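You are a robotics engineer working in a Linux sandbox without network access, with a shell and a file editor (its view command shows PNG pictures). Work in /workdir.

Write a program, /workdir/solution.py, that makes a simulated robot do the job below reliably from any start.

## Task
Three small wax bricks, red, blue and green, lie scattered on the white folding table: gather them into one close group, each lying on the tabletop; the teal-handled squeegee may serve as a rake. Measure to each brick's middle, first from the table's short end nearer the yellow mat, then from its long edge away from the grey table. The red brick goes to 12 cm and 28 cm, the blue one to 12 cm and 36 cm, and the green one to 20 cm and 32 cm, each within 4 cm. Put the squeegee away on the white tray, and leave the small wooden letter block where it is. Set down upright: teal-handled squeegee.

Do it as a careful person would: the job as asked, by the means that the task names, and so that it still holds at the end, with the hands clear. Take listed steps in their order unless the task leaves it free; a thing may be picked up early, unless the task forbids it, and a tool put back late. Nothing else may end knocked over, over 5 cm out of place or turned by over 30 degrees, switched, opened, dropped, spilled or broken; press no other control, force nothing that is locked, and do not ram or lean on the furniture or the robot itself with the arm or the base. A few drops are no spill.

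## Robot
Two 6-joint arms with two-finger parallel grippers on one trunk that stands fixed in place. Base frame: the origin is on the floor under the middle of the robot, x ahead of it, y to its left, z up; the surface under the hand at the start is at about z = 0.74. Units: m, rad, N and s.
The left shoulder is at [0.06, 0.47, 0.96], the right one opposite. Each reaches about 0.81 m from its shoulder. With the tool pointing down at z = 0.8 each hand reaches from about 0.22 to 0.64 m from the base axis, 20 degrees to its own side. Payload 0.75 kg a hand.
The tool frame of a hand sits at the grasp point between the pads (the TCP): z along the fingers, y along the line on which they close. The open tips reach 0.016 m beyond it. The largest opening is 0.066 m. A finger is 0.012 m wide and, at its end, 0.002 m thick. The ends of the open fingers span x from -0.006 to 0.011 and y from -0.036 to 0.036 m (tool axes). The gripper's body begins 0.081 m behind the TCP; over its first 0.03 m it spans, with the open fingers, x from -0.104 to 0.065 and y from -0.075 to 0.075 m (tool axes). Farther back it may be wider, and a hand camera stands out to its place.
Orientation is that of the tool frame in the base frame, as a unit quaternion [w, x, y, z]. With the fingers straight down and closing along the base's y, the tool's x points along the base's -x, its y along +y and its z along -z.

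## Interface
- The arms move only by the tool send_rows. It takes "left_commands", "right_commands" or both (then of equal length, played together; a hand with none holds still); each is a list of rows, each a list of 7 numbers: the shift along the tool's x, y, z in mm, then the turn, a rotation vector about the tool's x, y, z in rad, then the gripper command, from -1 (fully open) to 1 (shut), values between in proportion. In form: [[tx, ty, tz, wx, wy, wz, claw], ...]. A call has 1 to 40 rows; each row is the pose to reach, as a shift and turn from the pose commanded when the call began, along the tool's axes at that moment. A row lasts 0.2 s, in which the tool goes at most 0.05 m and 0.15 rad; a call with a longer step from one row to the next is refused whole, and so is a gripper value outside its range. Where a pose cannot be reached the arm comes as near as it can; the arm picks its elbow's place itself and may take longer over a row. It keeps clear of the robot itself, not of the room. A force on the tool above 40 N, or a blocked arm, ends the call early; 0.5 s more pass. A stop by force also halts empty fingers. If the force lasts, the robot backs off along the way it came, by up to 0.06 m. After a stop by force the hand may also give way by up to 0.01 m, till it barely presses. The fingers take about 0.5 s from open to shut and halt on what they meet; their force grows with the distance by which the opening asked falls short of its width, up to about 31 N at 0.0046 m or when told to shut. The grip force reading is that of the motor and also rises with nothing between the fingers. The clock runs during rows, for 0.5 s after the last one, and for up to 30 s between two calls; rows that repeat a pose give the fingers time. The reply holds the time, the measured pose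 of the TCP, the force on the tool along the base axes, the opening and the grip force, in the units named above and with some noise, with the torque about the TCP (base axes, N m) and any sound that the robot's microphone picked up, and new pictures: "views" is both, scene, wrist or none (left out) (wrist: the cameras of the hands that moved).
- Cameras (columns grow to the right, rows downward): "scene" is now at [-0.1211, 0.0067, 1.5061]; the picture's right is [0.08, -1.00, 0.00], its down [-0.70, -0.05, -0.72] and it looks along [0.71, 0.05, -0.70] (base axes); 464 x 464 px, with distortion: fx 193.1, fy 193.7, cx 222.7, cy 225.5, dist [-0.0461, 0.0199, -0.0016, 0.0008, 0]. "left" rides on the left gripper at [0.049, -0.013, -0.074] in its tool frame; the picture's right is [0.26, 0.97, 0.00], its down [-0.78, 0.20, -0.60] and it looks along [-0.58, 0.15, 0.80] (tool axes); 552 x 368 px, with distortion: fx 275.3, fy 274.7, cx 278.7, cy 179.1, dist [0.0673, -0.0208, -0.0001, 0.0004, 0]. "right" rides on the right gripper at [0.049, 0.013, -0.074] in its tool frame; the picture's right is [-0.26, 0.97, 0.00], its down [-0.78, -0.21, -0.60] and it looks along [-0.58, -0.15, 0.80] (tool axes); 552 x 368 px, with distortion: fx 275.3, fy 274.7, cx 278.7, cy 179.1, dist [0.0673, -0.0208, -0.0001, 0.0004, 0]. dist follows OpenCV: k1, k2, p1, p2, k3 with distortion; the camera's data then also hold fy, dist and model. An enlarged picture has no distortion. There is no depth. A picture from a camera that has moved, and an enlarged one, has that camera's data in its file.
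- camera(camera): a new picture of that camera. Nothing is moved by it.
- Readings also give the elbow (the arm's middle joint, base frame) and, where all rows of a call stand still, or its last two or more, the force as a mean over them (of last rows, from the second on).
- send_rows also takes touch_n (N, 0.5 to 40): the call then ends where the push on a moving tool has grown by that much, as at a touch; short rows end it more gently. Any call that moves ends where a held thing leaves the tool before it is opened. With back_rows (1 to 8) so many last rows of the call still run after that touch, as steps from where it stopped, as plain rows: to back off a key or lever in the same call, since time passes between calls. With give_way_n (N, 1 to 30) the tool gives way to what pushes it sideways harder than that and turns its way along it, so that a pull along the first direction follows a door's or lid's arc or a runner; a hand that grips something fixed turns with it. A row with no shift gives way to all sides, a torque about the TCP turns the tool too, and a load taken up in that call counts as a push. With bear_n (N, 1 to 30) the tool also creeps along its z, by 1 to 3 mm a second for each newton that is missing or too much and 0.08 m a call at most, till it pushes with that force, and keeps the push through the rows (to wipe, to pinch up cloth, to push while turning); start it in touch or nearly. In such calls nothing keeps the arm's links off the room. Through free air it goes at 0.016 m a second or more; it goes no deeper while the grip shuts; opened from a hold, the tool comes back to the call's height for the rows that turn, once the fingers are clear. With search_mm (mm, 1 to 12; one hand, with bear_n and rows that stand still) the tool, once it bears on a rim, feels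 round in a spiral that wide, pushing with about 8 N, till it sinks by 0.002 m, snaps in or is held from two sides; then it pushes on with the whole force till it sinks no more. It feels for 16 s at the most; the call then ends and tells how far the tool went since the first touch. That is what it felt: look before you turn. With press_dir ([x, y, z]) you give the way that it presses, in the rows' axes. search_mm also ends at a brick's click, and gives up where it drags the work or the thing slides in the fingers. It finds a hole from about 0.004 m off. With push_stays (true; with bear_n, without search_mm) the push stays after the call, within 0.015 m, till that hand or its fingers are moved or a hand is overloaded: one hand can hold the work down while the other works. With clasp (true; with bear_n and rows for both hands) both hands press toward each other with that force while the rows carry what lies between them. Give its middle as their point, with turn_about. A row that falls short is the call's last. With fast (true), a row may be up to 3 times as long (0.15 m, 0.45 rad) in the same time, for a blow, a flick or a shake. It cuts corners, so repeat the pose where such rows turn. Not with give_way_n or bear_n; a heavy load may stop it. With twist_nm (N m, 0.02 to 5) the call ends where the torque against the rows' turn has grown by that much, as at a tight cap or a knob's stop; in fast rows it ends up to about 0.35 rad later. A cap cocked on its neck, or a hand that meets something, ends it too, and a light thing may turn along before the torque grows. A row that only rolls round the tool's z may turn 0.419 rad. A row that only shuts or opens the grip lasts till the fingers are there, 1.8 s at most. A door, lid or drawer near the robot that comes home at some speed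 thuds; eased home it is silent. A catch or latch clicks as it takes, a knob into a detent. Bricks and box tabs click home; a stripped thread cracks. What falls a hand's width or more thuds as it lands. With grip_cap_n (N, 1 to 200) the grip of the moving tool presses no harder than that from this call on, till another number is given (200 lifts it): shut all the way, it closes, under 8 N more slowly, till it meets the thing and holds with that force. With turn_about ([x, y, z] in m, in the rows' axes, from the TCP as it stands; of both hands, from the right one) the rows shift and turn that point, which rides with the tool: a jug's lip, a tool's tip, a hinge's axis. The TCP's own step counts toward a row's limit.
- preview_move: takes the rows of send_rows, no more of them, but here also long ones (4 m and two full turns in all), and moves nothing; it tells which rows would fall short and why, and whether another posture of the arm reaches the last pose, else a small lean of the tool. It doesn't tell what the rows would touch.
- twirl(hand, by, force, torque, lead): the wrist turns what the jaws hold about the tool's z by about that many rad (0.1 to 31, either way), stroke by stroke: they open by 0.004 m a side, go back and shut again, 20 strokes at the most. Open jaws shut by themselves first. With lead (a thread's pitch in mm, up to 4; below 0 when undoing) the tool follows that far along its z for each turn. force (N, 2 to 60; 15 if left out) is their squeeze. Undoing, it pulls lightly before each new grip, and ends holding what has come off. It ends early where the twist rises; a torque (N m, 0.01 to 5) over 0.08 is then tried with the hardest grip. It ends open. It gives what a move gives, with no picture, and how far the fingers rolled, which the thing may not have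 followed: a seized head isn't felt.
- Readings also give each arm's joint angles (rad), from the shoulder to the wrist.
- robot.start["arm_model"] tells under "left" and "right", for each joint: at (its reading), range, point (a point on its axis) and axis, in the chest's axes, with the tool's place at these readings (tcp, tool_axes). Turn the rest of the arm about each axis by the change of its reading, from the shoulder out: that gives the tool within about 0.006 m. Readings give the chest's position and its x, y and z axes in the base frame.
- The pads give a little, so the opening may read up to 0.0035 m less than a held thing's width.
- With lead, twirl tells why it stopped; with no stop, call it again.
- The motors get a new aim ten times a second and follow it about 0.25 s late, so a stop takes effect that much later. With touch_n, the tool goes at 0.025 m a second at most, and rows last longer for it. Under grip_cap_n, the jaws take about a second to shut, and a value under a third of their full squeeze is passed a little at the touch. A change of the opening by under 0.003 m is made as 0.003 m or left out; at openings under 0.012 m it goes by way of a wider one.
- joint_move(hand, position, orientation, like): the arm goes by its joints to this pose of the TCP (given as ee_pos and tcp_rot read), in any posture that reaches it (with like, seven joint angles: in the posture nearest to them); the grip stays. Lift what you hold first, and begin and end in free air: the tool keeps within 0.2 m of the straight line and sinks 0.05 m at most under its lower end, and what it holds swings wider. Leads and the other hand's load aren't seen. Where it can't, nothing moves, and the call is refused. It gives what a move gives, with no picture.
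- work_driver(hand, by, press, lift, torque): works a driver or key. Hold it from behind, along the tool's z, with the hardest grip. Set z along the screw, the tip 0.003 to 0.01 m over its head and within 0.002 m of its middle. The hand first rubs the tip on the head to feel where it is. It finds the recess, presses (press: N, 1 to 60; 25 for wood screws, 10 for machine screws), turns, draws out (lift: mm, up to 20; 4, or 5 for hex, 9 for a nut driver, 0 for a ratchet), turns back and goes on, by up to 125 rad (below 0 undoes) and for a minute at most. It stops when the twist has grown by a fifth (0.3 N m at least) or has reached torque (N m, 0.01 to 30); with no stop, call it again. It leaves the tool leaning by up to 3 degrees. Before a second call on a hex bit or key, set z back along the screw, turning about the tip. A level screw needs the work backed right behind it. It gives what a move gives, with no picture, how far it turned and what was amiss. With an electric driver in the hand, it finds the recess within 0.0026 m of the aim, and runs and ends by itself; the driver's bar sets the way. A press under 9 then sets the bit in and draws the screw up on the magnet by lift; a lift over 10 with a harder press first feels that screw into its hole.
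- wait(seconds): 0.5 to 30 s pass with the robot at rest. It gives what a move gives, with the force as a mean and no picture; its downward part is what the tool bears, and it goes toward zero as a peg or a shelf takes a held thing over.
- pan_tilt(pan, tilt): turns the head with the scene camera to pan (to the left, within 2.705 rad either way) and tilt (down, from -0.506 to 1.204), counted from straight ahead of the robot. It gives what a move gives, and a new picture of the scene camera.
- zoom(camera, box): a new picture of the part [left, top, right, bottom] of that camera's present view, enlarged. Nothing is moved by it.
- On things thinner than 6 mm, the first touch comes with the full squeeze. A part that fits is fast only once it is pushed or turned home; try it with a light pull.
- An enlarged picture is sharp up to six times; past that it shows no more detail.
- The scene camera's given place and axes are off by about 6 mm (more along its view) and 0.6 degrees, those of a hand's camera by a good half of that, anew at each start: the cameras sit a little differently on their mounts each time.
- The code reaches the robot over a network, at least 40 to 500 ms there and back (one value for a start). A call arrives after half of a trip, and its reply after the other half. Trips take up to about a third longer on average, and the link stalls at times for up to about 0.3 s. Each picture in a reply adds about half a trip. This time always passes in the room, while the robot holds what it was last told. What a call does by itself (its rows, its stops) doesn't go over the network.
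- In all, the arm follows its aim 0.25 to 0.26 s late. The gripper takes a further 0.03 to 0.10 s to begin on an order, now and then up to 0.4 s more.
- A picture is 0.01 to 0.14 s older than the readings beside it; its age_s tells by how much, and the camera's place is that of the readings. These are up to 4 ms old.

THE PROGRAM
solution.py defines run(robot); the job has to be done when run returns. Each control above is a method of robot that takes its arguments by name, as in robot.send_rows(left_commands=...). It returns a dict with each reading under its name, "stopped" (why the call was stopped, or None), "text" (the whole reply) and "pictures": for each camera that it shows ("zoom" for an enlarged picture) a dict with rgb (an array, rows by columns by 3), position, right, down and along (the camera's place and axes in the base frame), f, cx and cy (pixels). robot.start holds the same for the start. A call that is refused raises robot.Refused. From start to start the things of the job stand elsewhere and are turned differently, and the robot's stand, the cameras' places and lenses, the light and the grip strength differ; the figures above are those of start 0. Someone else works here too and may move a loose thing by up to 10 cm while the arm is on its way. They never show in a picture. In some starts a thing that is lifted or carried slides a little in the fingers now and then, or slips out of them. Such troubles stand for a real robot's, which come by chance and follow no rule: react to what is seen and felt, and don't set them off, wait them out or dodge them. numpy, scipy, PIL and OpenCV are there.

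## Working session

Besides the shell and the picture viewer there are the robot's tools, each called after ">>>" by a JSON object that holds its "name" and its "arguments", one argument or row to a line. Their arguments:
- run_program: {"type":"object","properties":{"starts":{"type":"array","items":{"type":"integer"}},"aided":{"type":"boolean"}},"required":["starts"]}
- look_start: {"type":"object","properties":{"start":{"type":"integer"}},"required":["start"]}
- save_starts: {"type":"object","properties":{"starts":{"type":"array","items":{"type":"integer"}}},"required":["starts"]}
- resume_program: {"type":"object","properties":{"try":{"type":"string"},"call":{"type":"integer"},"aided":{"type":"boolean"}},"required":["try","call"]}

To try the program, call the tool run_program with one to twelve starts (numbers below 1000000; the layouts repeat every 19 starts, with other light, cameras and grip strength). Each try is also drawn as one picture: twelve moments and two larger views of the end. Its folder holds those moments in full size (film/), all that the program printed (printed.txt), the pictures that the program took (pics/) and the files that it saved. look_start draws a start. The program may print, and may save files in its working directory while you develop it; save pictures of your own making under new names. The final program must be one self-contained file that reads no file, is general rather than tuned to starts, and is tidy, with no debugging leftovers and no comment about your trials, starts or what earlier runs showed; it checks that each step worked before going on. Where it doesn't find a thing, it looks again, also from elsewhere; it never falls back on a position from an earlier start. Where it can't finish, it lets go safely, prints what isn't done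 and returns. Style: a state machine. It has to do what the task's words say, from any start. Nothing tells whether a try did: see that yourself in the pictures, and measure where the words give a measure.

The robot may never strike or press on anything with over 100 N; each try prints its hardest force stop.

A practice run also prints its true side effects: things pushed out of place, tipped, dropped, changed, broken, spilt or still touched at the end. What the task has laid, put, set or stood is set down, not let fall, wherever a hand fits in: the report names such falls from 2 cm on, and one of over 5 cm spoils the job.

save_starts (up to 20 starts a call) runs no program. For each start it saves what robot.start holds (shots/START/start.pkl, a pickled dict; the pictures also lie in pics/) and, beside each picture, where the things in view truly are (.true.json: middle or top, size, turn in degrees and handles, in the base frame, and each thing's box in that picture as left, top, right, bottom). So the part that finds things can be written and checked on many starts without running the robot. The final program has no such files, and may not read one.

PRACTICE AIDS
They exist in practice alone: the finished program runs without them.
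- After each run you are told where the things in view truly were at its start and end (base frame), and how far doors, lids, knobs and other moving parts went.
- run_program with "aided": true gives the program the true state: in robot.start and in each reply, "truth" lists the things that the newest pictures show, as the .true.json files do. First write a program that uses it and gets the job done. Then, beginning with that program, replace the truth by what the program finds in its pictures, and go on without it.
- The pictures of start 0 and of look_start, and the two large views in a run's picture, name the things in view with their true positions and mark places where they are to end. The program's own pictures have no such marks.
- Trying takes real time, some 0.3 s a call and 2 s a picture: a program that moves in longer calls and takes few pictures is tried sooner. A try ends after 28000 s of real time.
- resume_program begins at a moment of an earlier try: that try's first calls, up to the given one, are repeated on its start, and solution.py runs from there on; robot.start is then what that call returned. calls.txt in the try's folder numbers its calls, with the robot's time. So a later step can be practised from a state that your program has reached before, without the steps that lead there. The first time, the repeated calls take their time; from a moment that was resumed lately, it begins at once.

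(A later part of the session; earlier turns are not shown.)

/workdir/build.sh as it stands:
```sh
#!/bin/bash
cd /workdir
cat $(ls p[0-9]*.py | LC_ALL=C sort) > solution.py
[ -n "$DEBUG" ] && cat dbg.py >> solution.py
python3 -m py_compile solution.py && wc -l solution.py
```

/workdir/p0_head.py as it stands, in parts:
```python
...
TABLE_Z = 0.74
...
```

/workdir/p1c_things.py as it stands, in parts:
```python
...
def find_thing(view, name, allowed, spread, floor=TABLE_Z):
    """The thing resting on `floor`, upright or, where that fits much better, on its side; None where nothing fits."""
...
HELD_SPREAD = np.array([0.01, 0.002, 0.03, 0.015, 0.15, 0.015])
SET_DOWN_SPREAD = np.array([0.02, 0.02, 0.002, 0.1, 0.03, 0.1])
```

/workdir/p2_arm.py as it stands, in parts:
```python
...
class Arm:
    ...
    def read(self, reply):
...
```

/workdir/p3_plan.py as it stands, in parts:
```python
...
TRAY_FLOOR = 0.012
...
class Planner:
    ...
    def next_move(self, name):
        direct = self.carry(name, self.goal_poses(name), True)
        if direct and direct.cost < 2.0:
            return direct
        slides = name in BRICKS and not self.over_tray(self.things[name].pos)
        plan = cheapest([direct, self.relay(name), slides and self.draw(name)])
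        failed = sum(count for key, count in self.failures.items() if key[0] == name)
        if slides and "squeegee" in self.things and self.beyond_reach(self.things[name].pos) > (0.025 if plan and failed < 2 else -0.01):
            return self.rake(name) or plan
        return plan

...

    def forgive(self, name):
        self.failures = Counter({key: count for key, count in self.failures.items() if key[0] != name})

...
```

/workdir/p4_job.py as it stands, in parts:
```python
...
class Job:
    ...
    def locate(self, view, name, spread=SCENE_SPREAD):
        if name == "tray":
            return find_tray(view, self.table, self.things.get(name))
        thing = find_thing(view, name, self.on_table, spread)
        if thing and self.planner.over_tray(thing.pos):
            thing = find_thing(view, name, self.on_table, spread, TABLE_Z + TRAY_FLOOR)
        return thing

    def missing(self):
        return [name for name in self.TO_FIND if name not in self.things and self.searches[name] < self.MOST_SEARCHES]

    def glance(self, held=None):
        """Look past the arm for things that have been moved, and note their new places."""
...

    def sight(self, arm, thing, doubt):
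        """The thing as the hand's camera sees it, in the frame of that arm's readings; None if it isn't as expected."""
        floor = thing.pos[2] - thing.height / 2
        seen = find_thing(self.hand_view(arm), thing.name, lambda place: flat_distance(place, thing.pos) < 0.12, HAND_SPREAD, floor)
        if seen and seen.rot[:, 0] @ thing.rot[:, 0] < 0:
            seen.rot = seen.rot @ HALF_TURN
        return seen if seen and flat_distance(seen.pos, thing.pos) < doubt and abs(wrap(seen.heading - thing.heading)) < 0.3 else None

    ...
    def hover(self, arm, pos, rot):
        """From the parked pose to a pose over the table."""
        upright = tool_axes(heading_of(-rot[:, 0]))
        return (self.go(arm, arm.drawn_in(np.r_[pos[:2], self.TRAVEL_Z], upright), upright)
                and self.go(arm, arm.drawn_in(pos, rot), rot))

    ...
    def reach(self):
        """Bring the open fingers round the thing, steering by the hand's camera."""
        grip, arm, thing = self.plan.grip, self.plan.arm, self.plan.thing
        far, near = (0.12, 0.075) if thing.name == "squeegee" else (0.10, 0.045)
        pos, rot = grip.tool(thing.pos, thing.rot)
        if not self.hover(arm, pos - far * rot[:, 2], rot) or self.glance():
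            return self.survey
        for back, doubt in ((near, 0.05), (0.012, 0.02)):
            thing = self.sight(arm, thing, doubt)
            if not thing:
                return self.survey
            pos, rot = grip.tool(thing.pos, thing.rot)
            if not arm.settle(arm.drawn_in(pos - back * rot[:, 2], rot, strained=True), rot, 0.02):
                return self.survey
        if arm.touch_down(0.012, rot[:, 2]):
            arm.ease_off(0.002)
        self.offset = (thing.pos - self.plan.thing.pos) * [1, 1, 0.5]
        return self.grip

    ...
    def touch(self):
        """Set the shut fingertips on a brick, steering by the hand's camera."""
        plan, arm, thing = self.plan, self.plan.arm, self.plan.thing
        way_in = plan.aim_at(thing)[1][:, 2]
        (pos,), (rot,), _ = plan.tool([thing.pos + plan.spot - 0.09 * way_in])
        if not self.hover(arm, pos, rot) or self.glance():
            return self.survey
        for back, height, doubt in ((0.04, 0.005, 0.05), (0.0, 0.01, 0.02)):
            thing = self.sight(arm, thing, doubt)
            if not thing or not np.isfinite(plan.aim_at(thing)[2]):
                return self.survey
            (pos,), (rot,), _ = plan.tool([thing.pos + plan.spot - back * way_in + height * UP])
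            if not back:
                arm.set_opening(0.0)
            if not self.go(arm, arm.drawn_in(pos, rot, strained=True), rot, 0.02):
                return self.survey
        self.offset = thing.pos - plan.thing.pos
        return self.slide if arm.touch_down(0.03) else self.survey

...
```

```bash
cd /workdir && python3 - <<'E'
s=open('p1c_things.py').read()
s=s.replace("SET_DOWN_SPREAD = np.array([0.02, 0.02, 0.002, 0.1, 0.03, 0.1])","SET_DOWN_SPREAD = np.array([0.02, 0.02, 0.002, 0.1, 0.03, 0.02])")
open('p1c_things.py','w').write(s)
s=open('p4_job.py').read()
s=s.replace('''            thing = find_thing(view, name, self.on_table, spread, TABLE_Z + TRAY_FLOOR)
        return thing
''','''            thing = find_thing(view, name, self.on_table, spread, TABLE_Z + TRAY_FLOOR)
        if thing and name == "block" and thing.unseen > 0.3:  # the squeegee's thin blade has the block's colour
            return None
        return thing
''')
s=s.replace('''    def sight(self, arm, thing, doubt):''','''    def disturbed(self):
        """Whether things have been moved since the plan was made; after two vain approaches the hand's camera alone decides."""
        return self.planner.tried(self.plan.thing.name) <= 2 and self.glance()

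    def sight(self, arm, thing, doubt):''')
s=s.replace("rot[:, 2], rot) or self.glance():","rot[:, 2], rot) or self.disturbed():").replace("if not self.hover(arm, pos, rot) or self.glance():","if not self.hover(arm, pos, rot) or self.disturbed():")
open('p4_job.py','w').write(s)
s=open('p3_plan.py').read()
s=s.replace('''        failed = sum(count for key, count in self.failures.items() if key[0] == name)
''','').replace("(0.025 if plan and failed < 2 else -0.01)","(0.025 if plan and self.tried(name) < 2 else -0.01)")
s=s.replace('''    def forgive(self, name):''','''    def tried(self, name):
        """How often the thing has been approached since it last moved."""
        return sum(count for key, count in self.failures.items() if key[0] == name)

    def forgive(self, name):''')
open('p3_plan.py','w').write(s)
E
grep -n "disturbed\|tried(" p*.py; for s in 78 83 84 85; do echo == $s; grep -E "PLAN|MOVED|SLID|STOPPED|LAND|None" runs/024_start$s/log.txt | cut -c1-190; done
```

```text
p3_plan.py:317:        if slides and "squeegee" in self.things and self.beyond_reach(self.things[name].pos) > (0.025 if plan and self.tried(name) < 2 else -0.01):
p3_plan.py:348:    def tried(self, name):
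p4_job.py:82:    def disturbed(self):
p4_job.py:84:        return self.planner.tried(self.plan.thing.name) <= 2 and self.glance()
p4_job.py:199:        if not self.hover(arm, pos - far * rot[:, 2], rot) or self.disturbed():
p4_job.py:302:        if not self.hover(arm, pos, rot) or self.disturbed():
== 78
   PLAN draw right lean 28 inward 0 cost 3.5 red [ 0.683 -0.323  0.749] hd 170 tilt 0.0 mis 0.04 [-0.279  0.132 -0.   ]
   PLAN draw left lean 34 inward 0 cost 3.7 blue [0.594 0.081 0.749] hd 29 tilt 0.0 mis 0.05 [-0.189 -0.192 -0.   ]
   PLAN carry right lean 15 cost 1.4 final True blue [ 0.458 -0.066  0.749] hd 13 tilt 0.0 mis 0.00 -> blue [ 0.405 -0.111  0.749] hd 105 tilt 0.0 mis 0.00
    LAND blue let_go -0.6 0.3
   PLAN carry right lean 44 cost 13.8 final False RAKE 4 squeegee [ 0.503 -0.377  0.775] hd -43 tilt 0.1 mis 0.00 -> squeegee [ 0.622 -0.074  0.775] hd -11 tilt 0.0 mis 0.00
    LAND squeegee rake -4.0 -1.6
    #169 MOVED green [ 0.644 -0.15   0.749] hd 99 tilt 0.0 mis 0.03 -> green [ 0.614 -0.221  0.749] hd 69 tilt 0.0 mis 0.05
    LAND squeegee let_go -2.7 0.0
   PLAN draw right lean 20 inward 0 cost 3.4 green [ 0.614 -0.221  0.749] hd 70 tilt 0.0 mis 0.03 [-0.129  0.07  -0.   ]
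   PLAN carry right lean 12 cost 3.0 final False squeegee [ 0.511 -0.379  0.775] hd -39 tilt 0.1 mis 0.00 -> squeegee [ 0.375 -0.     0.775] hd 0 tilt 0.0 mis 0.00
    LAND squeegee let_go -1.9 -4.3
   PLAN carry left lean 24 cost 0.8 final True squeegee [0.371 0.004 0.775] hd 4 tilt 0.1 mis 0.00 -> squeegee [0.352 0.153 0.787] hd 51 tilt 0.0 mis 0.00
    LAND squeegee centre 4.2 7.5
== 83
   PLAN carry right lean 0 cost 0.0 final True red [ 0.517 -0.458  0.749] hd 16 tilt 0.0 mis 0.00 -> red [ 0.347 -0.236  0.749] hd 0 tilt 0.0 mis 0.00
    LAND red let_go -1.2 0.9
   PLAN carry left lean 35 cost 3.8 final True blue [ 0.488 -0.045  0.749] hd -37 tilt 0.0 mis 0.00 -> blue [ 0.347 -0.149  0.749] hd -75 tilt 0.0 mis 0.00
    LAND blue let_go -1.0 0.3
   PLAN carry right lean 0 cost 19.5 final False squeegee [ 0.299 -0.356  0.775] hd -23 tilt 0.1 mis 0.00 -> squeegee [ 0.45  -0.1    0.775] hd -20 tilt 0.0 mis 0.00
    LAND squeegee let_go -2.5 0.3
   PLAN carry right lean 44 cost 19.2 final False RAKE 2 squeegee [ 0.449 -0.098  0.775] hd -16 tilt 0.1 mis 0.00 -> squeegee [ 0.691 -0.138  0.775] hd -8 tilt 0.0 mis 0.00
    LAND squeegee rake -2.3 -0.4
    #184 MOVED green [ 0.695 -0.21   0.749] hd 122 tilt 0.0 mis 0.05 -> green [ 0.691 -0.249  0.749] hd 129 tilt 0.0 mis 0.08
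    LAND squeegee let_go -2.3 -0.6
   PLAN draw right lean 36 inward 0 cost 7.9 green [ 0.691 -0.249  0.749] hd 129 tilt 0.0 mis 0.08 [-0.184  0.049  0.   ]
   PLAN carry right lean 15 cost 1.9 final True green [ 0.512 -0.206  0.749] hd 138 tilt 0.0 mis 0.00 -> green [ 0.432 -0.2    0.749] hd 135 tilt 0.0 mis 0.00
    LAND green let_go -1.3 0.1
   PLAN carry right lean 0 cost 2.6 final False squeegee [ 0.447 -0.096  0.775] hd -16 tilt 0.1 mis 0.00 -> squeegee [ 0.375 -0.025  0.775] hd -20 tilt 0.0 mis 0.00
    LAND squeegee let_go -3.0 -0.5
   PLAN carry left lean 24 cost 0.9 final True squeegee [ 0.377 -0.025  0.775] hd -17 tilt 0.1 mis 0.00 -> squeegee [0.361 0.152 0.787] hd 51 tilt 0.0 mis 0.00
    LAND squeegee centre 2.8 2.8
== 84
   PLAN carry right lean 0 cost 0.4 final True red [ 0.555 -0.214  0.749] hd 86 tilt 0.0 mis 0.00 -> red [ 0.298 -0.194  0.749] hd 105 tilt 0.0 mis 0.00
    #12 sight None 
   PLAN carry right lean 15 cost 1.0 final True red [ 0.602 -0.245  0.749] hd 87 tilt 0.0 mis 0.00 -> red [ 0.298 -0.194  0.749] hd 0 tilt 0.0 mis 0.00
    LAND red let_go 1.4 1.2
   PLAN carry right lean 0 cost 17.9 final False squeegee [ 0.404 -0.285  0.775] hd 105 tilt 0.0 mis 0.00 -> squeegee [ 0.475 -0.125  0.775] hd 120 tilt 0.0 mis 0.00
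    LAND squeegee let_go 0.3 -0.5
    #88 SEAT None 
   PLAN carry left lean 44 cost 17.6 final False RAKE 2 squeegee [ 0.47  -0.125  0.775] hd -60 tilt 0.0 mis 0.00 -> squeegee [0.598 0.054 0.775] hd -2 tilt 0.0 mis 0.00
    LAND squeegee rake 6.3 7.7
    LAND squeegee let_go 0.2 3.6
   PLAN carry left lean 35 cost 1.5 final True blue [0.634 0.153 0.749] hd -0 tilt 0.0 mis 0.00 -> blue [ 0.298 -0.114  0.749] hd -75 tilt 0.0 mis 0.00
    LAND blue let_go 2.9 -0.3
   PLAN draw right lean 44 inward 0 cost 5.6 green [ 0.689 -0.188  0.749] hd 137 tilt 0.0 mis 0.05 [-0.121 -0.07   0.   ]
   PLAN carry right lean 0 cost 1.0 final True green [ 0.569 -0.261  0.749] hd -46 tilt 0.0 mis 0.00 -> green [ 0.378 -0.154  0.749] hd 15 tilt 0.0 mis 0.00
    LAND green let_go 2.9 2.7
   PLAN carry right lean 24 cost 1.1 final True squeegee [ 0.474 -0.14   0.775] hd 124 tilt 0.0 mis 0.00 -> squeegee [0.403 0.066 0.787] hd 60 tilt 0.0 mis 0.00
   #273 STOPPED stopped in row 6 (right hand): the held thing left the tool; the commanded pose is now the measured one
   PLAN carry right lean 24 cost 1.0 final True squeegee [ 0.443 -0.08   0.775] hd 102 tilt 0.0 mis 0.00 -> squeegee [0.403 0.066 0.787] hd 60 tilt 0.0 mis 0.00
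   #291 STOPPED stopped in row 3 (right hand): the held thing left the tool; the commanded pose is now the measured one
   PLAN carry right lean 34 cost 1.1 final True squeegee [ 0.443 -0.082  0.775] hd 101 tilt 0.0 mis 0.00 -> squeegee [0.403 0.068 0.787] hd 60 tilt 0.0 mis 0.00
    LAND squeegee centre -0.4 -0.4
== 85
   PLAN carry right lean 0 cost 0.6 final True red [ 0.46  -0.331  0.749] hd -69 tilt 0.0 mis 0.00 -> red [ 0.446 -0.143  0.749] hd -90 tilt 0.0 mis 0.00
    LAND red let_go 7.3 5.9
   PLAN carry right lean 24 cost 19.2 final False squeegee [ 0.446 -0.218  0.775] hd -6 tilt 0.1 mis 0.00 -> squeegee [0.425 0.025 0.775] hd 20 tilt 0.0 mis 0.00
    #52 SLID 38 grip [-6.241 -0.267 47.776]
   #55 STOPPED stopped in row 1 (right hand): the held thing left the tool; the commanded pose is now the measured one
    LAND squeegee survey 13.5 50.1
   PLAN carry right lean 24 cost 21.1 final False squeegee [ 0.442 -0.219  0.775] hd 4 tilt 0.1 mis 0.00 -> squeegee [0.425 0.025 0.775] hd 20 tilt 0.0 mis 0.00
    LAND squeegee let_go 0.8 3.3
   PLAN carry left lean 44 cost 17.7 final False RAKE 5 squeegee [0.422 0.024 0.775] hd 24 tilt 0.1 mis 0.00 -> squeegee [0.631 0.039 0.775] hd -1 tilt 0.0 mis 0.00
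    LAND squeegee rake -1.2 -2.1
    #146 MOVED blue [0.659 0.106 0.749] hd 27 tilt 0.0 mis 0.07 -> blue [0.656 0.21  0.749] hd 4 tilt 0.0 mis 0.08
    #160 SLID 15 grip [-49.589  -4.028  35.295]
    LAND squeegee let_go -16.4 0.2
   PLAN carry left lean 35 cost 7.6 final False blue [0.655 0.207 0.749] hd 4 tilt 0.0 mis 0.00 -> blue [ 0.375 -0.075  0.749] hd -40 tilt 0.0 mis 0.00
    LAND blue let_go 6.1 6.9
   PLAN carry right lean 15 cost 2.8 final True blue [ 0.371 -0.085  0.749] hd 137 tilt 0.0 mis 0.00 -> blue [ 0.447 -0.063  0.749] hd 90 tilt 0.0 mis 0.00
    LAND blue let_go 2.4 1.0
   PLAN draw right lean 44 inward 0 cost 2.9 green [ 0.637 -0.084  0.749] hd 5 tilt 0.0 mis 0.05 [-0.111 -0.02  -0.   ]
   PLAN carry left lean 24 cost 1.5 final True squeegee [0.452 0.038 0.775] hd 19 tilt 0.1 mis 0.00 -> squeegee [0.393 0.161 0.787] hd -36 tilt 0.0 mis 0.00
    LAND squeegee centre 5.7 9.7
```

```bash
cd /workdir
DEBUG=1 ./build.sh
```

```text
1439 solution.py
```

>>> {"name": "run_program", "arguments": {
  "starts": [86,87,88,89,90,91,92,93,94,95,96,97]
}}

```text
start 86: the program ran to its end; ended at 241 s after 186 calls; force stops 0; side effects: none; picture: runs/025_start86/film.png
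truly, at the start (base frame, m): encaustic wax cake middle [0.599, -0.064, 0.749], turned 17.0 degrees; white folding table top [1.14, 0.05, 0.74], turned 180.0 degrees; encaustic wax cake middle [0.548, -0.191, 0.749], turned 107.0 degrees; encaustic wax cake middle [0.638, 0.077, 0.749], turned 38.0 degrees; teal-handled squeegee middle [0.332, -0.252, 0.775], turned 53.0 degrees; gesso tray middle [0.394, 0.225, 0.749], turned 158.0 degrees; wood type letter A middle [0.63, -0.161, 0.751], turned 180.0 degrees
truly, at the end (base frame, m): encaustic wax cake middle [0.436, -0.004, 0.749], turned 31.0 degrees; white folding table top [1.14, 0.05, 0.74], turned 180.0 degrees; encaustic wax cake middle [0.337, -0.038, 0.749], turned 90.0 degrees; encaustic wax cake middle [0.345, 0.042, 0.749], turned 15.0 degrees; teal-handled squeegee middle [0.396, 0.227, 0.787], turned -143.0 degrees; gesso tray middle [0.396, 0.226, 0.749], turned 158.0 degrees; paint jar lid middle [0.527, 0.555, 0.9], turned 114.0 degrees; paint jar middle [0.527, 0.555, 0.865], turned 114.0 degrees; paint jar lid middle [0.528, 0.555, 0.817], turned 105.0 degrees; paint jar lid middle [0.619, 0.488, 0.9], turned 114.0 degrees; paint jar middle [0.528, 0.555, 0.782], turned 105.0 degrees; paint jar middle [0.619, 0.488, 0.865], turned 114.0 degrees; paint jar lid middle [0.62, 0.488, 0.817], turned 105.0 degrees; paint jar lid middle [0.652, 0.602, 0.9], turned 114.0 degrees; paint jar middle [0.62, 0.488, 0.782], turned 105.0 degrees; paint jar lid middle [0.47, 0.75, 0.809], turned 160.0 degrees
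attempts {'red': 1, 'blue': 1, 'green': 1, 'squeegee': 2}

start 87: the program ran to its end; ended at 285 s after 233 calls; force stops 0; side effects: none; picture: runs/025_start87/film.png
truly, at the start (base frame, m): encaustic wax cake middle [0.554, -0.214, 0.749], turned -123.0 degrees; white folding table top [1.14, -0.1, 0.74], turned -180.0 degrees; encaustic wax cake middle [0.619, -0.321, 0.749], turned -34.0 degrees; encaustic wax cake middle [0.529, 0.119, 0.749], turned -169.0 degrees; teal-handled squeegee middle [0.42, -0.425, 0.775], turned -51.0 degrees; gesso tray middle [0.381, 0.185, 0.749], turned 127.0 degrees
truly, at the end (base frame, m): encaustic wax cake middle [0.434, -0.143, 0.749], turned -104.0 degrees; white folding table top [1.14, -0.1, 0.74], turned -180.0 degrees; encaustic wax cake middle [0.352, -0.188, 0.749], turned 1.0 degrees; encaustic wax cake middle [0.348, -0.105, 0.749], turned -163.0 degrees; teal-handled squeegee middle [0.381, 0.183, 0.787], turned 5.0 degrees; gesso tray middle [0.383, 0.185, 0.749], turned 127.0 degrees; paint jar lid middle [0.527, 0.405, 0.9], turned 114.0 degrees; paint jar middle [0.527, 0.405, 0.865], turned 114.0 degrees; paint jar lid middle [0.47, 0.6, 0.809], turned 160.0 degrees; paint jar lid middle [0.528, 0.405, 0.817], turned 105.0 degrees; paint jar middle [0.47, 0.6, 0.778], turned 160.0 degrees; paint jar middle [0.528, 0.405, 0.782], turned 105.0 degrees; paint jar lid middle [0.619, 0.338, 0.9], turned 114.0 degrees; paint jar lid middle [0.652, 0.452, 0.9], turned 114.0 degrees; paint jar middle [0.619, 0.338, 0.865], turned 114.0 degrees; fluid paint bottle lid middle [0.57, 0.67, 0.847], turned -170.0 degrees
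attempts {'red': 3, 'blue': 1, 'green': 1, 'squeegee': 2}

start 88: the program ran to its end; ended at 233 s after 193 calls; force stops 0; side effects: none; picture: runs/025_start88/film.png
truly, at the start (base frame, m): encaustic wax cake middle [0.579, -0.187, 0.749], turned -174.0 degrees; white folding table top [1.19, -0.05, 0.74], turned -180.0 degrees; encaustic wax cake middle [0.445, -0.315, 0.749], turned -93.0 degrees; encaustic wax cake middle [0.585, -0.018, 0.749], turned 95.0 degrees; teal-handled squeegee middle [0.351, -0.267, 0.775], turned 92.0 degrees; gesso tray middle [0.359, 0.205, 0.749], turned 157.0 degrees; wood type letter A middle [0.637, -0.23, 0.751], turned -180.0 degrees; paint jar lid middle [0.669, 0.388, 0.9], turned 114.0 degrees; paint jar lid middle [0.577, 0.455, 0.9], turned 114.0 degrees; paint jar middle [0.669, 0.388, 0.865], turned 114.0 degrees; paint jar middle [0.577, 0.455, 0.865], turned 114.0 degrees; paint jar lid middle [0.67, 0.388, 0.817], turned 105.0 degrees; paint jar lid middle [0.578, 0.455, 0.817], turned 105.0 degrees; paint jar middle [0.67, 0.388, 0.782], turned 105.0 degrees; paint jar middle [0.578, 0.455, 0.782], turned 105.0 degrees
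truly, at the end (base frame, m): encaustic wax cake middle [0.498, -0.106, 0.749], turned -163.0 degrees; white folding table top [1.19, -0.05, 0.74], turned -180.0 degrees; encaustic wax cake middle [0.393, -0.137, 0.749], turned -79.0 degrees; encaustic wax cake middle [0.406, -0.062, 0.749], turned 104.0 degrees; teal-handled squeegee middle [0.359, 0.212, 0.787], turned 34.0 degrees; gesso tray middle [0.358, 0.205, 0.749], turned 157.0 degrees; paint jar lid middle [0.577, 0.455, 0.9], turned 114.0 degrees; paint jar middle [0.577, 0.455, 0.865], turned 114.0 degrees; paint jar lid middle [0.578, 0.455, 0.817], turned 105.0 degrees; paint jar lid middle [0.52, 0.65, 0.809], turned 160.0 degrees; paint jar middle [0.578, 0.455, 0.782], turned 105.0 degrees; paint jar middle [0.52, 0.65, 0.778], turned 160.0 degrees; paint jar lid middle [0.669, 0.388, 0.9], turned 114.0 degrees; paint jar middle [0.669, 0.388, 0.865], turned 114.0 degrees; paint jar lid middle [0.702, 0.502, 0.9], turned 114.0 degrees; paint jar lid middle [0.67, 0.388, 0.817], turned 105.0 degrees
attempts {'red': 1, 'blue': 1, 'green': 1, 'squeegee': 2}

start 89: the program ran to its end; ended at 289 s after 253 calls; force stops 0; side effects: none; picture: runs/025_start89/film.png
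truly, at the start (base frame, m): encaustic wax cake middle [0.652, -0.122, 0.749], turned 153.0 degrees; white folding table top [1.09, -0.1, 0.74], turned 180.0 degrees; encaustic wax cake middle [0.628, -0.394, 0.749], turned -43.0 degrees; encaustic wax cake middle [0.577, 0.12, 0.749], turned 134.0 degrees; teal-handled squeegee middle [0.288, -0.405, 0.775], turned 74.0 degrees; gesso tray middle [0.337, 0.106, 0.749], turned -120.0 degrees; wood type letter A middle [0.722, -0.28, 0.751], turned 180.0 degrees; paint jar lid middle [0.569, 0.338, 0.9], turned 114.0 degrees; paint jar lid middle [0.477, 0.405, 0.9], turned 114.0 degrees; paint jar middle [0.569, 0.338, 0.865], turned 114.0 degrees; paint jar middle [0.477, 0.405, 0.865], turned 114.0 degrees; paint jar lid middle [0.57, 0.338, 0.817], turned 105.0 degrees; paint jar lid middle [0.478, 0.405, 0.817], turned 105.0 degrees; paint jar middle [0.57, 0.338, 0.782], turned 105.0 degrees; paint jar middle [0.478, 0.405, 0.782], turned 105.0 degrees
truly, at the end (base frame, m): encaustic wax cake middle [0.375, -0.155, 0.749], turned 108.0 degrees; white folding table top [1.09, -0.1, 0.74], turned 180.0 degrees; encaustic wax cake middle [0.299, -0.184, 0.749], turned -103.0 degrees; encaustic wax cake middle [0.295, -0.102, 0.749], turned 167.0 degrees; teal-handled squeegee middle [0.338, 0.105, 0.787], turned 176.0 degrees; gesso tray middle [0.338, 0.107, 0.749], turned -120.0 degrees; paint jar lid middle [0.477, 0.405, 0.9], turned 114.0 degrees; paint jar middle [0.477, 0.405, 0.865], turned 114.0 degrees; paint jar lid middle [0.478, 0.405, 0.817], turned 105.0 degrees; paint jar lid middle [0.42, 0.6, 0.809], turned 160.0 degrees; paint jar middle [0.42, 0.6, 0.778], turned 160.0 degrees;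 paint jar middle [0.478, 0.405, 0.782], turned 105.0 degrees; paint jar lid middle [0.602, 0.452, 0.9], turned 114.0 degrees; paint jar lid middle [0.569, 0.338, 0.9], turned 114.0 degrees; paint jar middle [0.602, 0.452, 0.865], turned 114.0 degrees; paint jar middle [0.569, 0.338, 0.865], turned 114.0 degrees
attempts {'red': 1, 'blue': 2, 'green': 2, 'squeegee': 2}

start 90: the program ran to its end; ended at 321 s after 252 calls; force stops 0; side effects: none; picture: runs/025_start90/film.png
truly, at the start (base frame, m): encaustic wax cake middle [0.52, -0.155, 0.749], turned 143.0 degrees; white folding table top [1.19, 0.0, 0.74], turned 180.0 degrees; encaustic wax cake middle [0.61, -0.168, 0.749], turned 163.0 degrees; encaustic wax cake middle [0.581, 0.047, 0.749], turned -3.0 degrees; teal-handled squeegee middle [0.484, -0.246, 0.775], turned -168.0 degrees; gesso tray middle [0.393, 0.228, 0.749], turned -180.0 degrees; wood type letter A middle [0.68, -0.217, 0.751], turned 180.0 degrees; paint jar lid middle [0.577, 0.505, 0.9], turned 114.0 degrees; paint jar middle [0.577, 0.505, 0.865], turned 114.0 degrees; paint jar middle [0.669, 0.438, 0.865], turned 114.0 degrees; paint jar lid middle [0.578, 0.505, 0.817], turned 105.0 degrees; paint jar lid middle [0.67, 0.438, 0.817], turned 105.0 degrees; paint jar middle [0.578, 0.505, 0.782], turned 105.0 degrees; paint jar middle [0.67, 0.438, 0.782], turned 105.0 degrees
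truly, at the end (base frame, m): encaustic wax cake middle [0.484, -0.056, 0.749], turned 154.0 degrees; white folding table top [1.19, 0.0, 0.74], turned 180.0 degrees; encaustic wax cake middle [0.399, -0.094, 0.749], turned 177.0 degrees; encaustic wax cake middle [0.407, -0.005, 0.749], turned -4.0 degrees; teal-handled squeegee middle [0.398, 0.227, 0.787], turned -127.0 degrees; gesso tray middle [0.394, 0.228, 0.749], turned 180.0 degrees; paint jar lid middle [0.577, 0.505, 0.9], turned 114.0 degrees; paint jar middle [0.577, 0.505, 0.865], turned 114.0 degrees; paint jar lid middle [0.578, 0.505, 0.817], turned 105.0 degrees; paint jar middle [0.578, 0.505, 0.782], turned 105.0 degrees; paint jar lid middle [0.669, 0.438, 0.9], turned 114.0 degrees; paint jar lid middle [0.52, 0.7, 0.809], turned 160.0 degrees; paint jar middle [0.669, 0.438, 0.865], turned 114.0 degrees; paint jar middle [0.52, 0.7, 0.778], turned 160.0 degrees; paint jar lid middle [0.67, 0.438, 0.817], turned 105.0 degrees; paint jar lid middle [0.702, 0.552, 0.9], turned 114.0 degrees
attempts {'red': 3, 'blue': 2, 'green': 1, 'squeegee': 2}

start 91: the program ran to its end; ended at 233 s after 198 calls; force stops 0; side effects: none; picture: runs/025_start91/film.png
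truly, at the start (base frame, m): encaustic wax cake middle [0.572, -0.148, 0.749], turned -9.0 degrees; white folding table top [1.14, -0.1, 0.74], turned -180.0 degrees; encaustic wax cake middle [0.522, -0.262, 0.749], turned -15.0 degrees; encaustic wax cake middle [0.513, 0.006, 0.749], turned -139.0 degrees; teal-handled squeegee middle [0.29, -0.298, 0.775], turned -149.0 degrees; gesso tray middle [0.363, 0.045, 0.749], turned 24.0 degrees; paint jar lid middle [0.619, 0.338, 0.9], turned 114.0 degrees; paint jar middle [0.619, 0.338, 0.865], turned 114.0 degrees; paint jar lid middle [0.527, 0.405, 0.9], turned 114.0 degrees; paint jar lid middle [0.62, 0.338, 0.817], turned 105.0 degrees; paint jar middle [0.527, 0.405, 0.865], turned 114.0 degrees; paint jar lid middle [0.528, 0.405, 0.817], turned 105.0 degrees; paint jar middle [0.62, 0.338, 0.782], turned 105.0 degrees; paint jar middle [0.528, 0.405, 0.782], turned 105.0 degrees; wood type letter A middle [0.586, -0.28, 0.751], turned -180.0 degrees
truly, at the end (base frame, m): encaustic wax cake middle [0.431, -0.15, 0.749], turned 44.0 degrees; white folding table top [1.14, -0.1, 0.74], turned -180.0 degrees; encaustic wax cake middle [0.349, -0.189, 0.749], turned 5.0 degrees; encaustic wax cake middle [0.354, -0.104, 0.749], turned -129.0 degrees; teal-handled squeegee middle [0.365, 0.042, 0.787], turned -99.0 degrees; gesso tray middle [0.362, 0.045, 0.749], turned 24.0 degrees; paint jar lid middle [0.527, 0.405, 0.9], turned 114.0 degrees; paint jar middle [0.527, 0.405, 0.865], turned 114.0 degrees; paint jar lid middle [0.47, 0.6, 0.809], turned 160.0 degrees; paint jar lid middle [0.528, 0.405, 0.817], turned 105.0 degrees; paint jar middle [0.47, 0.6, 0.778], turned 160.0 degrees; paint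 jar middle [0.528, 0.405, 0.782], turned 105.0 degrees; paint jar lid middle [0.619, 0.338, 0.9], turned 114.0 degrees; paint jar lid middle [0.652, 0.452, 0.9], turned 114.0 degrees; paint jar middle [0.619, 0.338, 0.865], turned 114.0 degrees; paint jar middle [0.652, 0.452, 0.865], turned 114.0 degrees
attempts {'red': 1, 'blue': 2, 'green': 1, 'squeegee': 2}

start 92: the program ran to its end; ended at 236 s after 203 calls; force stops 0; side effects: none; picture: runs/025_start92/film.png
truly, at the start (base frame, m): encaustic wax cake middle [0.565, -0.019, 0.749], turned -158.0 degrees; white folding table top [1.14, -0.05, 0.74], turned -180.0 degrees; encaustic wax cake middle [0.534, -0.178, 0.749], turned -134.0 degrees; encaustic wax cake middle [0.557, 0.109, 0.749], turned -121.0 degrees; teal-handled squeegee middle [0.304, -0.38, 0.775], turned 44.0 degrees; gesso tray middle [0.382, 0.163, 0.749], turned -132.0 degrees; wood type letter A middle [0.63, -0.267, 0.751], turned -180.0 degrees; paint jar lid middle [0.619, 0.388, 0.9], turned 114.0 degrees
truly, at the end (base frame, m): encaustic wax cake middle [0.425, -0.102, 0.749], turned -146.0 degrees; white folding table top [1.14, -0.05, 0.74], turned -180.0 degrees; encaustic wax cake middle [0.342, -0.141, 0.749], turned -180.0 degrees; encaustic wax cake middle [0.338, -0.063, 0.749], turned 179.0 degrees; teal-handled squeegee middle [0.385, 0.162, 0.787], turned -9.0 degrees; gesso tray middle [0.383, 0.163, 0.749], turned -132.0 degrees; paint jar lid middle [0.527, 0.455, 0.9], turned 114.0 degrees; paint jar middle [0.527, 0.455, 0.865], turned 114.0 degrees; paint jar lid middle [0.528, 0.455, 0.817], turned 105.0 degrees; paint jar middle [0.528, 0.455, 0.782], turned 105.0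 degrees; paint jar lid middle [0.47, 0.65, 0.809], turned 160.0 degrees; paint jar lid middle [0.619, 0.388, 0.9], turned 114.0 degrees; paint jar middle [0.47, 0.65, 0.778], turned 160.0 degrees; paint jar middle [0.619, 0.388, 0.865], turned 114.0 degrees; paint jar lid middle [0.652, 0.502, 0.9], turned 114.0 degrees; paint jar middle [0.652, 0.502, 0.865], turned 114.0 degrees
attempts {'red': 1, 'blue': 1, 'green': 2, 'squeegee': 2}

start 93: the program ran to its end; ended at 216 s after 204 calls; force stops 0; side effects: none; picture: runs/025_start93/film.png
truly, at the start (base frame, m): encaustic wax cake middle [0.607, -0.07, 0.749], turned 149.0 degrees; white folding table top [1.09, -0.05, 0.74], turned -180.0 degrees; encaustic wax cake middle [0.579, -0.255, 0.749], turned 170.0 degrees; encaustic wax cake middle [0.443, -0.021, 0.749], turned -105.0 degrees; teal-handled squeegee middle [0.361, -0.321, 0.775], turned 130.0 degrees; gesso tray middle [0.406, 0.19, 0.749], turned -88.0 degrees; wood type letter A middle [0.653, -0.23, 0.751], turned -180.0 degrees; paint jar lid middle [0.569, 0.388, 0.9], turned 114.0 degrees; paint jar middle [0.569, 0.388, 0.865], turned 114.0 degrees; paint jar lid middle [0.477, 0.455, 0.9], turned 114.0 degrees; paint jar middle [0.477, 0.455, 0.865], turned 114.0 degrees; paint jar lid middle [0.57, 0.388, 0.817], turned 105.0 degrees; paint jar lid middle [0.478, 0.455, 0.817], turned 105.0 degrees; paint jar middle [0.57, 0.388, 0.782], turned 105.0 degrees; paint jar middle [0.478, 0.455, 0.782], turned 105.0 degrees
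truly, at the end (base frame, m): encaustic wax cake middle [0.377, -0.103, 0.749], turned 163.0 degrees; white folding table top [1.09, -0.05, 0.74], turned -180.0 degrees; encaustic wax cake middle [0.295, -0.136, 0.749], turned 180.0 degrees; encaustic wax cake middle [0.297, -0.058, 0.749], turned -179.0 degrees; teal-handled squeegee middle [0.404, 0.19, 0.787], turned -143.0 degrees; gesso tray middle [0.407, 0.19, 0.749], turned -88.0 degrees; paint jar lid middle [0.477, 0.455, 0.9], turned 114.0 degrees; paint jar middle [0.477, 0.455, 0.865], turned 114.0 degrees; paint jar lid middle [0.478, 0.455, 0.817], turned 105.0 degrees; paint jar lid middle [0.569, 0.388, 0.9], turned 114.0 degrees; paint jar middle [0.478, 0.455, 0.782], turned 105.0 degrees; paint jar lid middle [0.42, 0.65, 0.809], turned 160.0 degrees; paint jar lid middle [0.602, 0.502, 0.9], turned 114.0 degrees; paint jar middle [0.569, 0.388, 0.865], turned 114.0 degrees; paint jar middle [0.602, 0.502, 0.865], turned 114.0 degrees; paint jar middle [0.42, 0.65, 0.778], turned 160.0 degrees
attempts {'red': 1, 'blue': 1, 'green': 1, 'squeegee': 2}

start 94: the program ran to its end; ended at 257 s after 225 calls; force stops 0; side effects: none; picture: runs/025_start94/film.png
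truly, at the start (base frame, m): encaustic wax cake middle [0.67, -0.185, 0.749], turned -47.0 degrees; white folding table top [1.09, -0.1, 0.74], turned 180.0 degrees; encaustic wax cake middle [0.469, -0.259, 0.749], turned -167.0 degrees; encaustic wax cake middle [0.611, 0.07, 0.749], turned 99.0 degrees; teal-handled squeegee middle [0.329, -0.333, 0.775], turned -111.0 degrees; gesso tray middle [0.357, 0.071, 0.749], turned 25.0 degrees; wood type letter A middle [0.625, -0.28, 0.751], turned 180.0 degrees; paint jar lid middle [0.569, 0.338, 0.9], turned 114.0 degrees; paint jar lid middle [0.477, 0.405, 0.9], turned 114.0 degrees; paint jar middle [0.569, 0.338, 0.865], turned 114.0 degrees; paint jar middle [0.477, 0.405, 0.865], turned 114.0 degrees; paint jar lid middle [0.57, 0.338, 0.817], turned 105.0 degrees; paint jar lid middle [0.478, 0.405, 0.817], turned 105.0 degrees; paint jar middle [0.57, 0.338, 0.782], turned 105.0 degrees; paint jar middle [0.478, 0.405, 0.782], turned 105.0 degrees
truly, at the end (base frame, m): encaustic wax cake middle [0.391, -0.159, 0.749], turned -29.0 degrees; white folding table top [1.09, -0.1, 0.74], turned 180.0 degrees; encaustic wax cake middle [0.291, -0.186, 0.749], turned -179.0 degrees; encaustic wax cake middle [0.312, -0.111, 0.749], turned 67.0 degrees; teal-handled squeegee middle [0.359, 0.075, 0.787], turned -100.0 degrees; gesso tray middle [0.358, 0.073, 0.749], turned 25.0 degrees; paint jar lid middle [0.477, 0.405, 0.9], turned 114.0 degrees; paint jar middle [0.477, 0.405, 0.865], turned 114.0 degrees; paint jar lid middle [0.478, 0.405, 0.817], turned 105.0 degrees; paint jar lid middle [0.42, 0.6, 0.809], turned 160.0 degrees; paint jar middle [0.478, 0.405, 0.782], turned 105.0 degrees;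 paint jar lid middle [0.602, 0.452, 0.9], turned 114.0 degrees; paint jar middle [0.42, 0.6, 0.778], turned 160.0 degrees; paint jar lid middle [0.569, 0.338, 0.9], turned 114.0 degrees; paint jar middle [0.602, 0.452, 0.865], turned 114.0 degrees; paint jar middle [0.569, 0.338, 0.865], turned 114.0 degrees
attempts {'red': 1, 'blue': 1, 'green': 1, 'squeegee': 3}     #107 SLID 28 grip [ 0.407 -3.101 27.876]

start 95: the program ran to its end; ended at 362 s after 253 calls; force stops 0; side effects: none; picture: runs/025_start95/film.png
truly, at the start (base frame, m): encaustic wax cake middle [0.565, 0.02, 0.749], turned -35.0 degrees; white folding table top [1.09, -0.05, 0.74], turned -180.0 degrees; encaustic wax cake middle [0.505, -0.299, 0.749], turned -147.0 degrees; encaustic wax cake middle [0.626, 0.146, 0.749], turned 74.0 degrees; teal-handled squeegee middle [0.387, -0.364, 0.775], turned -168.0 degrees; gesso tray middle [0.385, 0.244, 0.749], turned -24.0 degrees; paint jar lid middle [0.42, 0.65, 0.809], turned 160.0 degrees; paint jar middle [0.42, 0.65, 0.778], turned 160.0 degrees; fluid paint bottle lid middle [0.52, 0.72, 0.847], turned -170.0 degrees; fluid paint bottle middle [0.52, 0.72, 0.798], turned -170.0 degrees; paint jar lid middle [0.477, 0.455, 0.9], turned 114.0 degrees; paint jar middle [0.477, 0.455, 0.865], turned 114.0 degrees; painters tape roll middle [0.39, 0.84, 0.754], turned -180.0 degrees; paint jar lid middle [0.478, 0.455, 0.817], turned 105.0 degrees; flat paint brush middle [0.22, 0.79, 0.745], turned -177.0 degrees; paint jar lid middle [0.602, 0.502, 0.9], turned 114.0 degrees
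truly, at the end (base frame, m): encaustic wax cake middle [0.386, -0.097, 0.749], turned -92.0 degrees; white folding table top [1.09, -0.05, 0.74], turned -180.0 degrees; encaustic wax cake middle [0.296, -0.144, 0.749], turned 177.0 degrees; encaustic wax cake middle [0.301, -0.057, 0.749], turned -3.0 degrees; teal-handled squeegee middle [0.386, 0.245, 0.787], turned 43.0 degrees; gesso tray middle [0.386, 0.243, 0.749], turned -24.0 degrees; paint jar lid middle [0.477, 0.455, 0.9], turned 114.0 degrees; paint jar middle [0.477, 0.455, 0.865], turned 114.0 degrees; paint jar lid middle [0.478, 0.455, 0.817], turned 105.0 degrees; paint jar lid middle [0.569, 0.388, 0.9], turned 114.0 degrees; paint jar middle [0.478, 0.455, 0.782], turned 105.0 degrees; paint jar lid middle [0.42, 0.65, 0.809], turned 160.0 degrees; paint jar lid middle [0.602, 0.502, 0.9], turned 114.0 degrees; paint jar middle [0.569, 0.388, 0.865], turned 114.0 degrees; paint jar middle [0.602, 0.502, 0.865], turned 114.0 degrees; paint jar middle [0.42, 0.65, 0.778], turned 160.0 degrees
attempts {'red': 2, 'blue': 1, 'green': 2, 'squeegee': 2}

start 96: the program ran to its end; ended at 286 s after 221 calls; force stops 0; side effects: none; picture: runs/025_start96/film.png
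truly, at the start (base frame, m): encaustic wax cake middle [0.589, 0.079, 0.749], turned 56.0 degrees; white folding table top [1.04, 0.05, 0.74], turned 180.0 degrees; encaustic wax cake middle [0.602, -0.242, 0.749], turned -164.0 degrees; encaustic wax cake middle [0.588, 0.256, 0.749], turned -50.0 degrees; teal-handled squeegee middle [0.515, -0.156, 0.775], turned 11.0 degrees; gesso tray middle [0.436, 0.255, 0.749], turned 75.0 degrees; paint jar lid middle [0.519, 0.488, 0.9], turned 114.0 degrees; paint jar middle [0.519, 0.488, 0.865], turned 114.0 degrees; paint jar lid middle [0.427, 0.555, 0.9], turned 114.0 degrees; wood type letter A middle [0.722, -0.13, 0.751], turned 180.0 degrees; paint jar lid middle [0.52, 0.488, 0.817], turned 105.0 degrees; paint jar middle [0.427, 0.555, 0.865], turned 114.0 degrees; paint jar middle [0.52, 0.488, 0.782], turned 105.0 degrees; paint jar lid middle [0.428, 0.555, 0.817], turned 105.0 degrees; paint jar middle [0.428, 0.555, 0.782], turned 105.0 degrees
truly, at the end (base frame, m): encaustic wax cake middle [0.337, -0.013, 0.749], turned -58.0 degrees; white folding table top [1.04, 0.05, 0.74], turned 180.0 degrees; encaustic wax cake middle [0.249, -0.031, 0.749], turned -107.0 degrees; encaustic wax cake middle [0.26, 0.049, 0.749], turned 168.0 degrees; teal-handled squeegee middle [0.434, 0.253, 0.787], turned -160.0 degrees; gesso tray middle [0.438, 0.255, 0.749], turned 75.0 degrees; paint jar lid middle [0.427, 0.555, 0.9], turned 114.0 degrees; paint jar middle [0.427, 0.555, 0.865], turned 114.0 degrees; paint jar lid middle [0.519, 0.488, 0.9], turned 114.0 degrees; paint jar lid middle [0.428, 0.555, 0.817], turned 105.0 degrees; paint jar middle [0.519, 0.488, 0.865], turned 114.0 degrees; paint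 jar middle [0.428, 0.555, 0.782], turned 105.0 degrees; paint jar lid middle [0.52, 0.488, 0.817], turned 105.0 degrees; paint jar lid middle [0.552, 0.602, 0.9], turned 114.0 degrees; paint jar middle [0.552, 0.602, 0.865], turned 114.0 degrees; paint jar middle [0.52, 0.488, 0.782], turned 105.0 degrees
attempts {'red': 2, 'blue': 1, 'green': 1, 'squeegee': 2}

start 97: the program ran to its end; ended at 302 s after 282 calls; force stops 0; side effects: none; picture: runs/025_start97/film.png
truly, at the start (base frame, m): encaustic wax cake middle [0.637, -0.149, 0.749], turned -169.0 degrees; white folding table top [1.19, -0.1, 0.74], turned 180.0 degrees; encaustic wax cake middle [0.675, -0.321, 0.749], turned -102.0 degrees; encaustic wax cake middle [0.586, 0.079, 0.749], turned -62.0 degrees; teal-handled squeegee middle [0.496, -0.374, 0.775], turned 138.0 degrees; gesso tray middle [0.348, 0.151, 0.749], turned 173.0 degrees; wood type letter A middle [0.68, -0.241, 0.751], turned 180.0 degrees; paint jar lid middle [0.577, 0.405, 0.9], turned 114.0 degrees
truly, at the end (base frame, m): encaustic wax cake middle [0.497, -0.141, 0.749], turned -116.0 degrees; white folding table top [1.19, -0.1, 0.74], turned 180.0 degrees; encaustic wax cake middle [0.397, -0.19, 0.749], turned -86.0 degrees; encaustic wax cake middle [0.412, -0.099, 0.749], turned -85.0 degrees; teal-handled squeegee middle [0.346, 0.156, 0.787], turned -128.0 degrees; gesso tray middle [0.348, 0.151, 0.749], turned 173.0 degrees; paint jar lid middle [0.577, 0.405, 0.9], turned 114.0 degrees; paint jar middle [0.577, 0.405, 0.865], turned 114.0 degrees; paint jar lid middle [0.52, 0.6, 0.809], turned 160.0 degrees; paint jar lid middle [0.578, 0.405, 0.817], turned 105.0 degrees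; paint jar middle [0.52, 0.6, 0.778], turned 160.0 degrees; paint jar middle [0.578, 0.405, 0.782], turned 105.0 degrees; paint jar lid middle [0.669, 0.338, 0.9], turned 114.0 degrees; flat paint brush middle [0.32, 0.74, 0.745], turned -177.0 degrees; paint jar lid middle [0.702, 0.452, 0.9], turned 114.0 degrees; fluid paint bottle lid middle [0.62, 0.67, 0.847], turned -170.0 degrees
attempts {'red': 3, 'blue': 1, 'green': 2, 'squeegee': 2}
```

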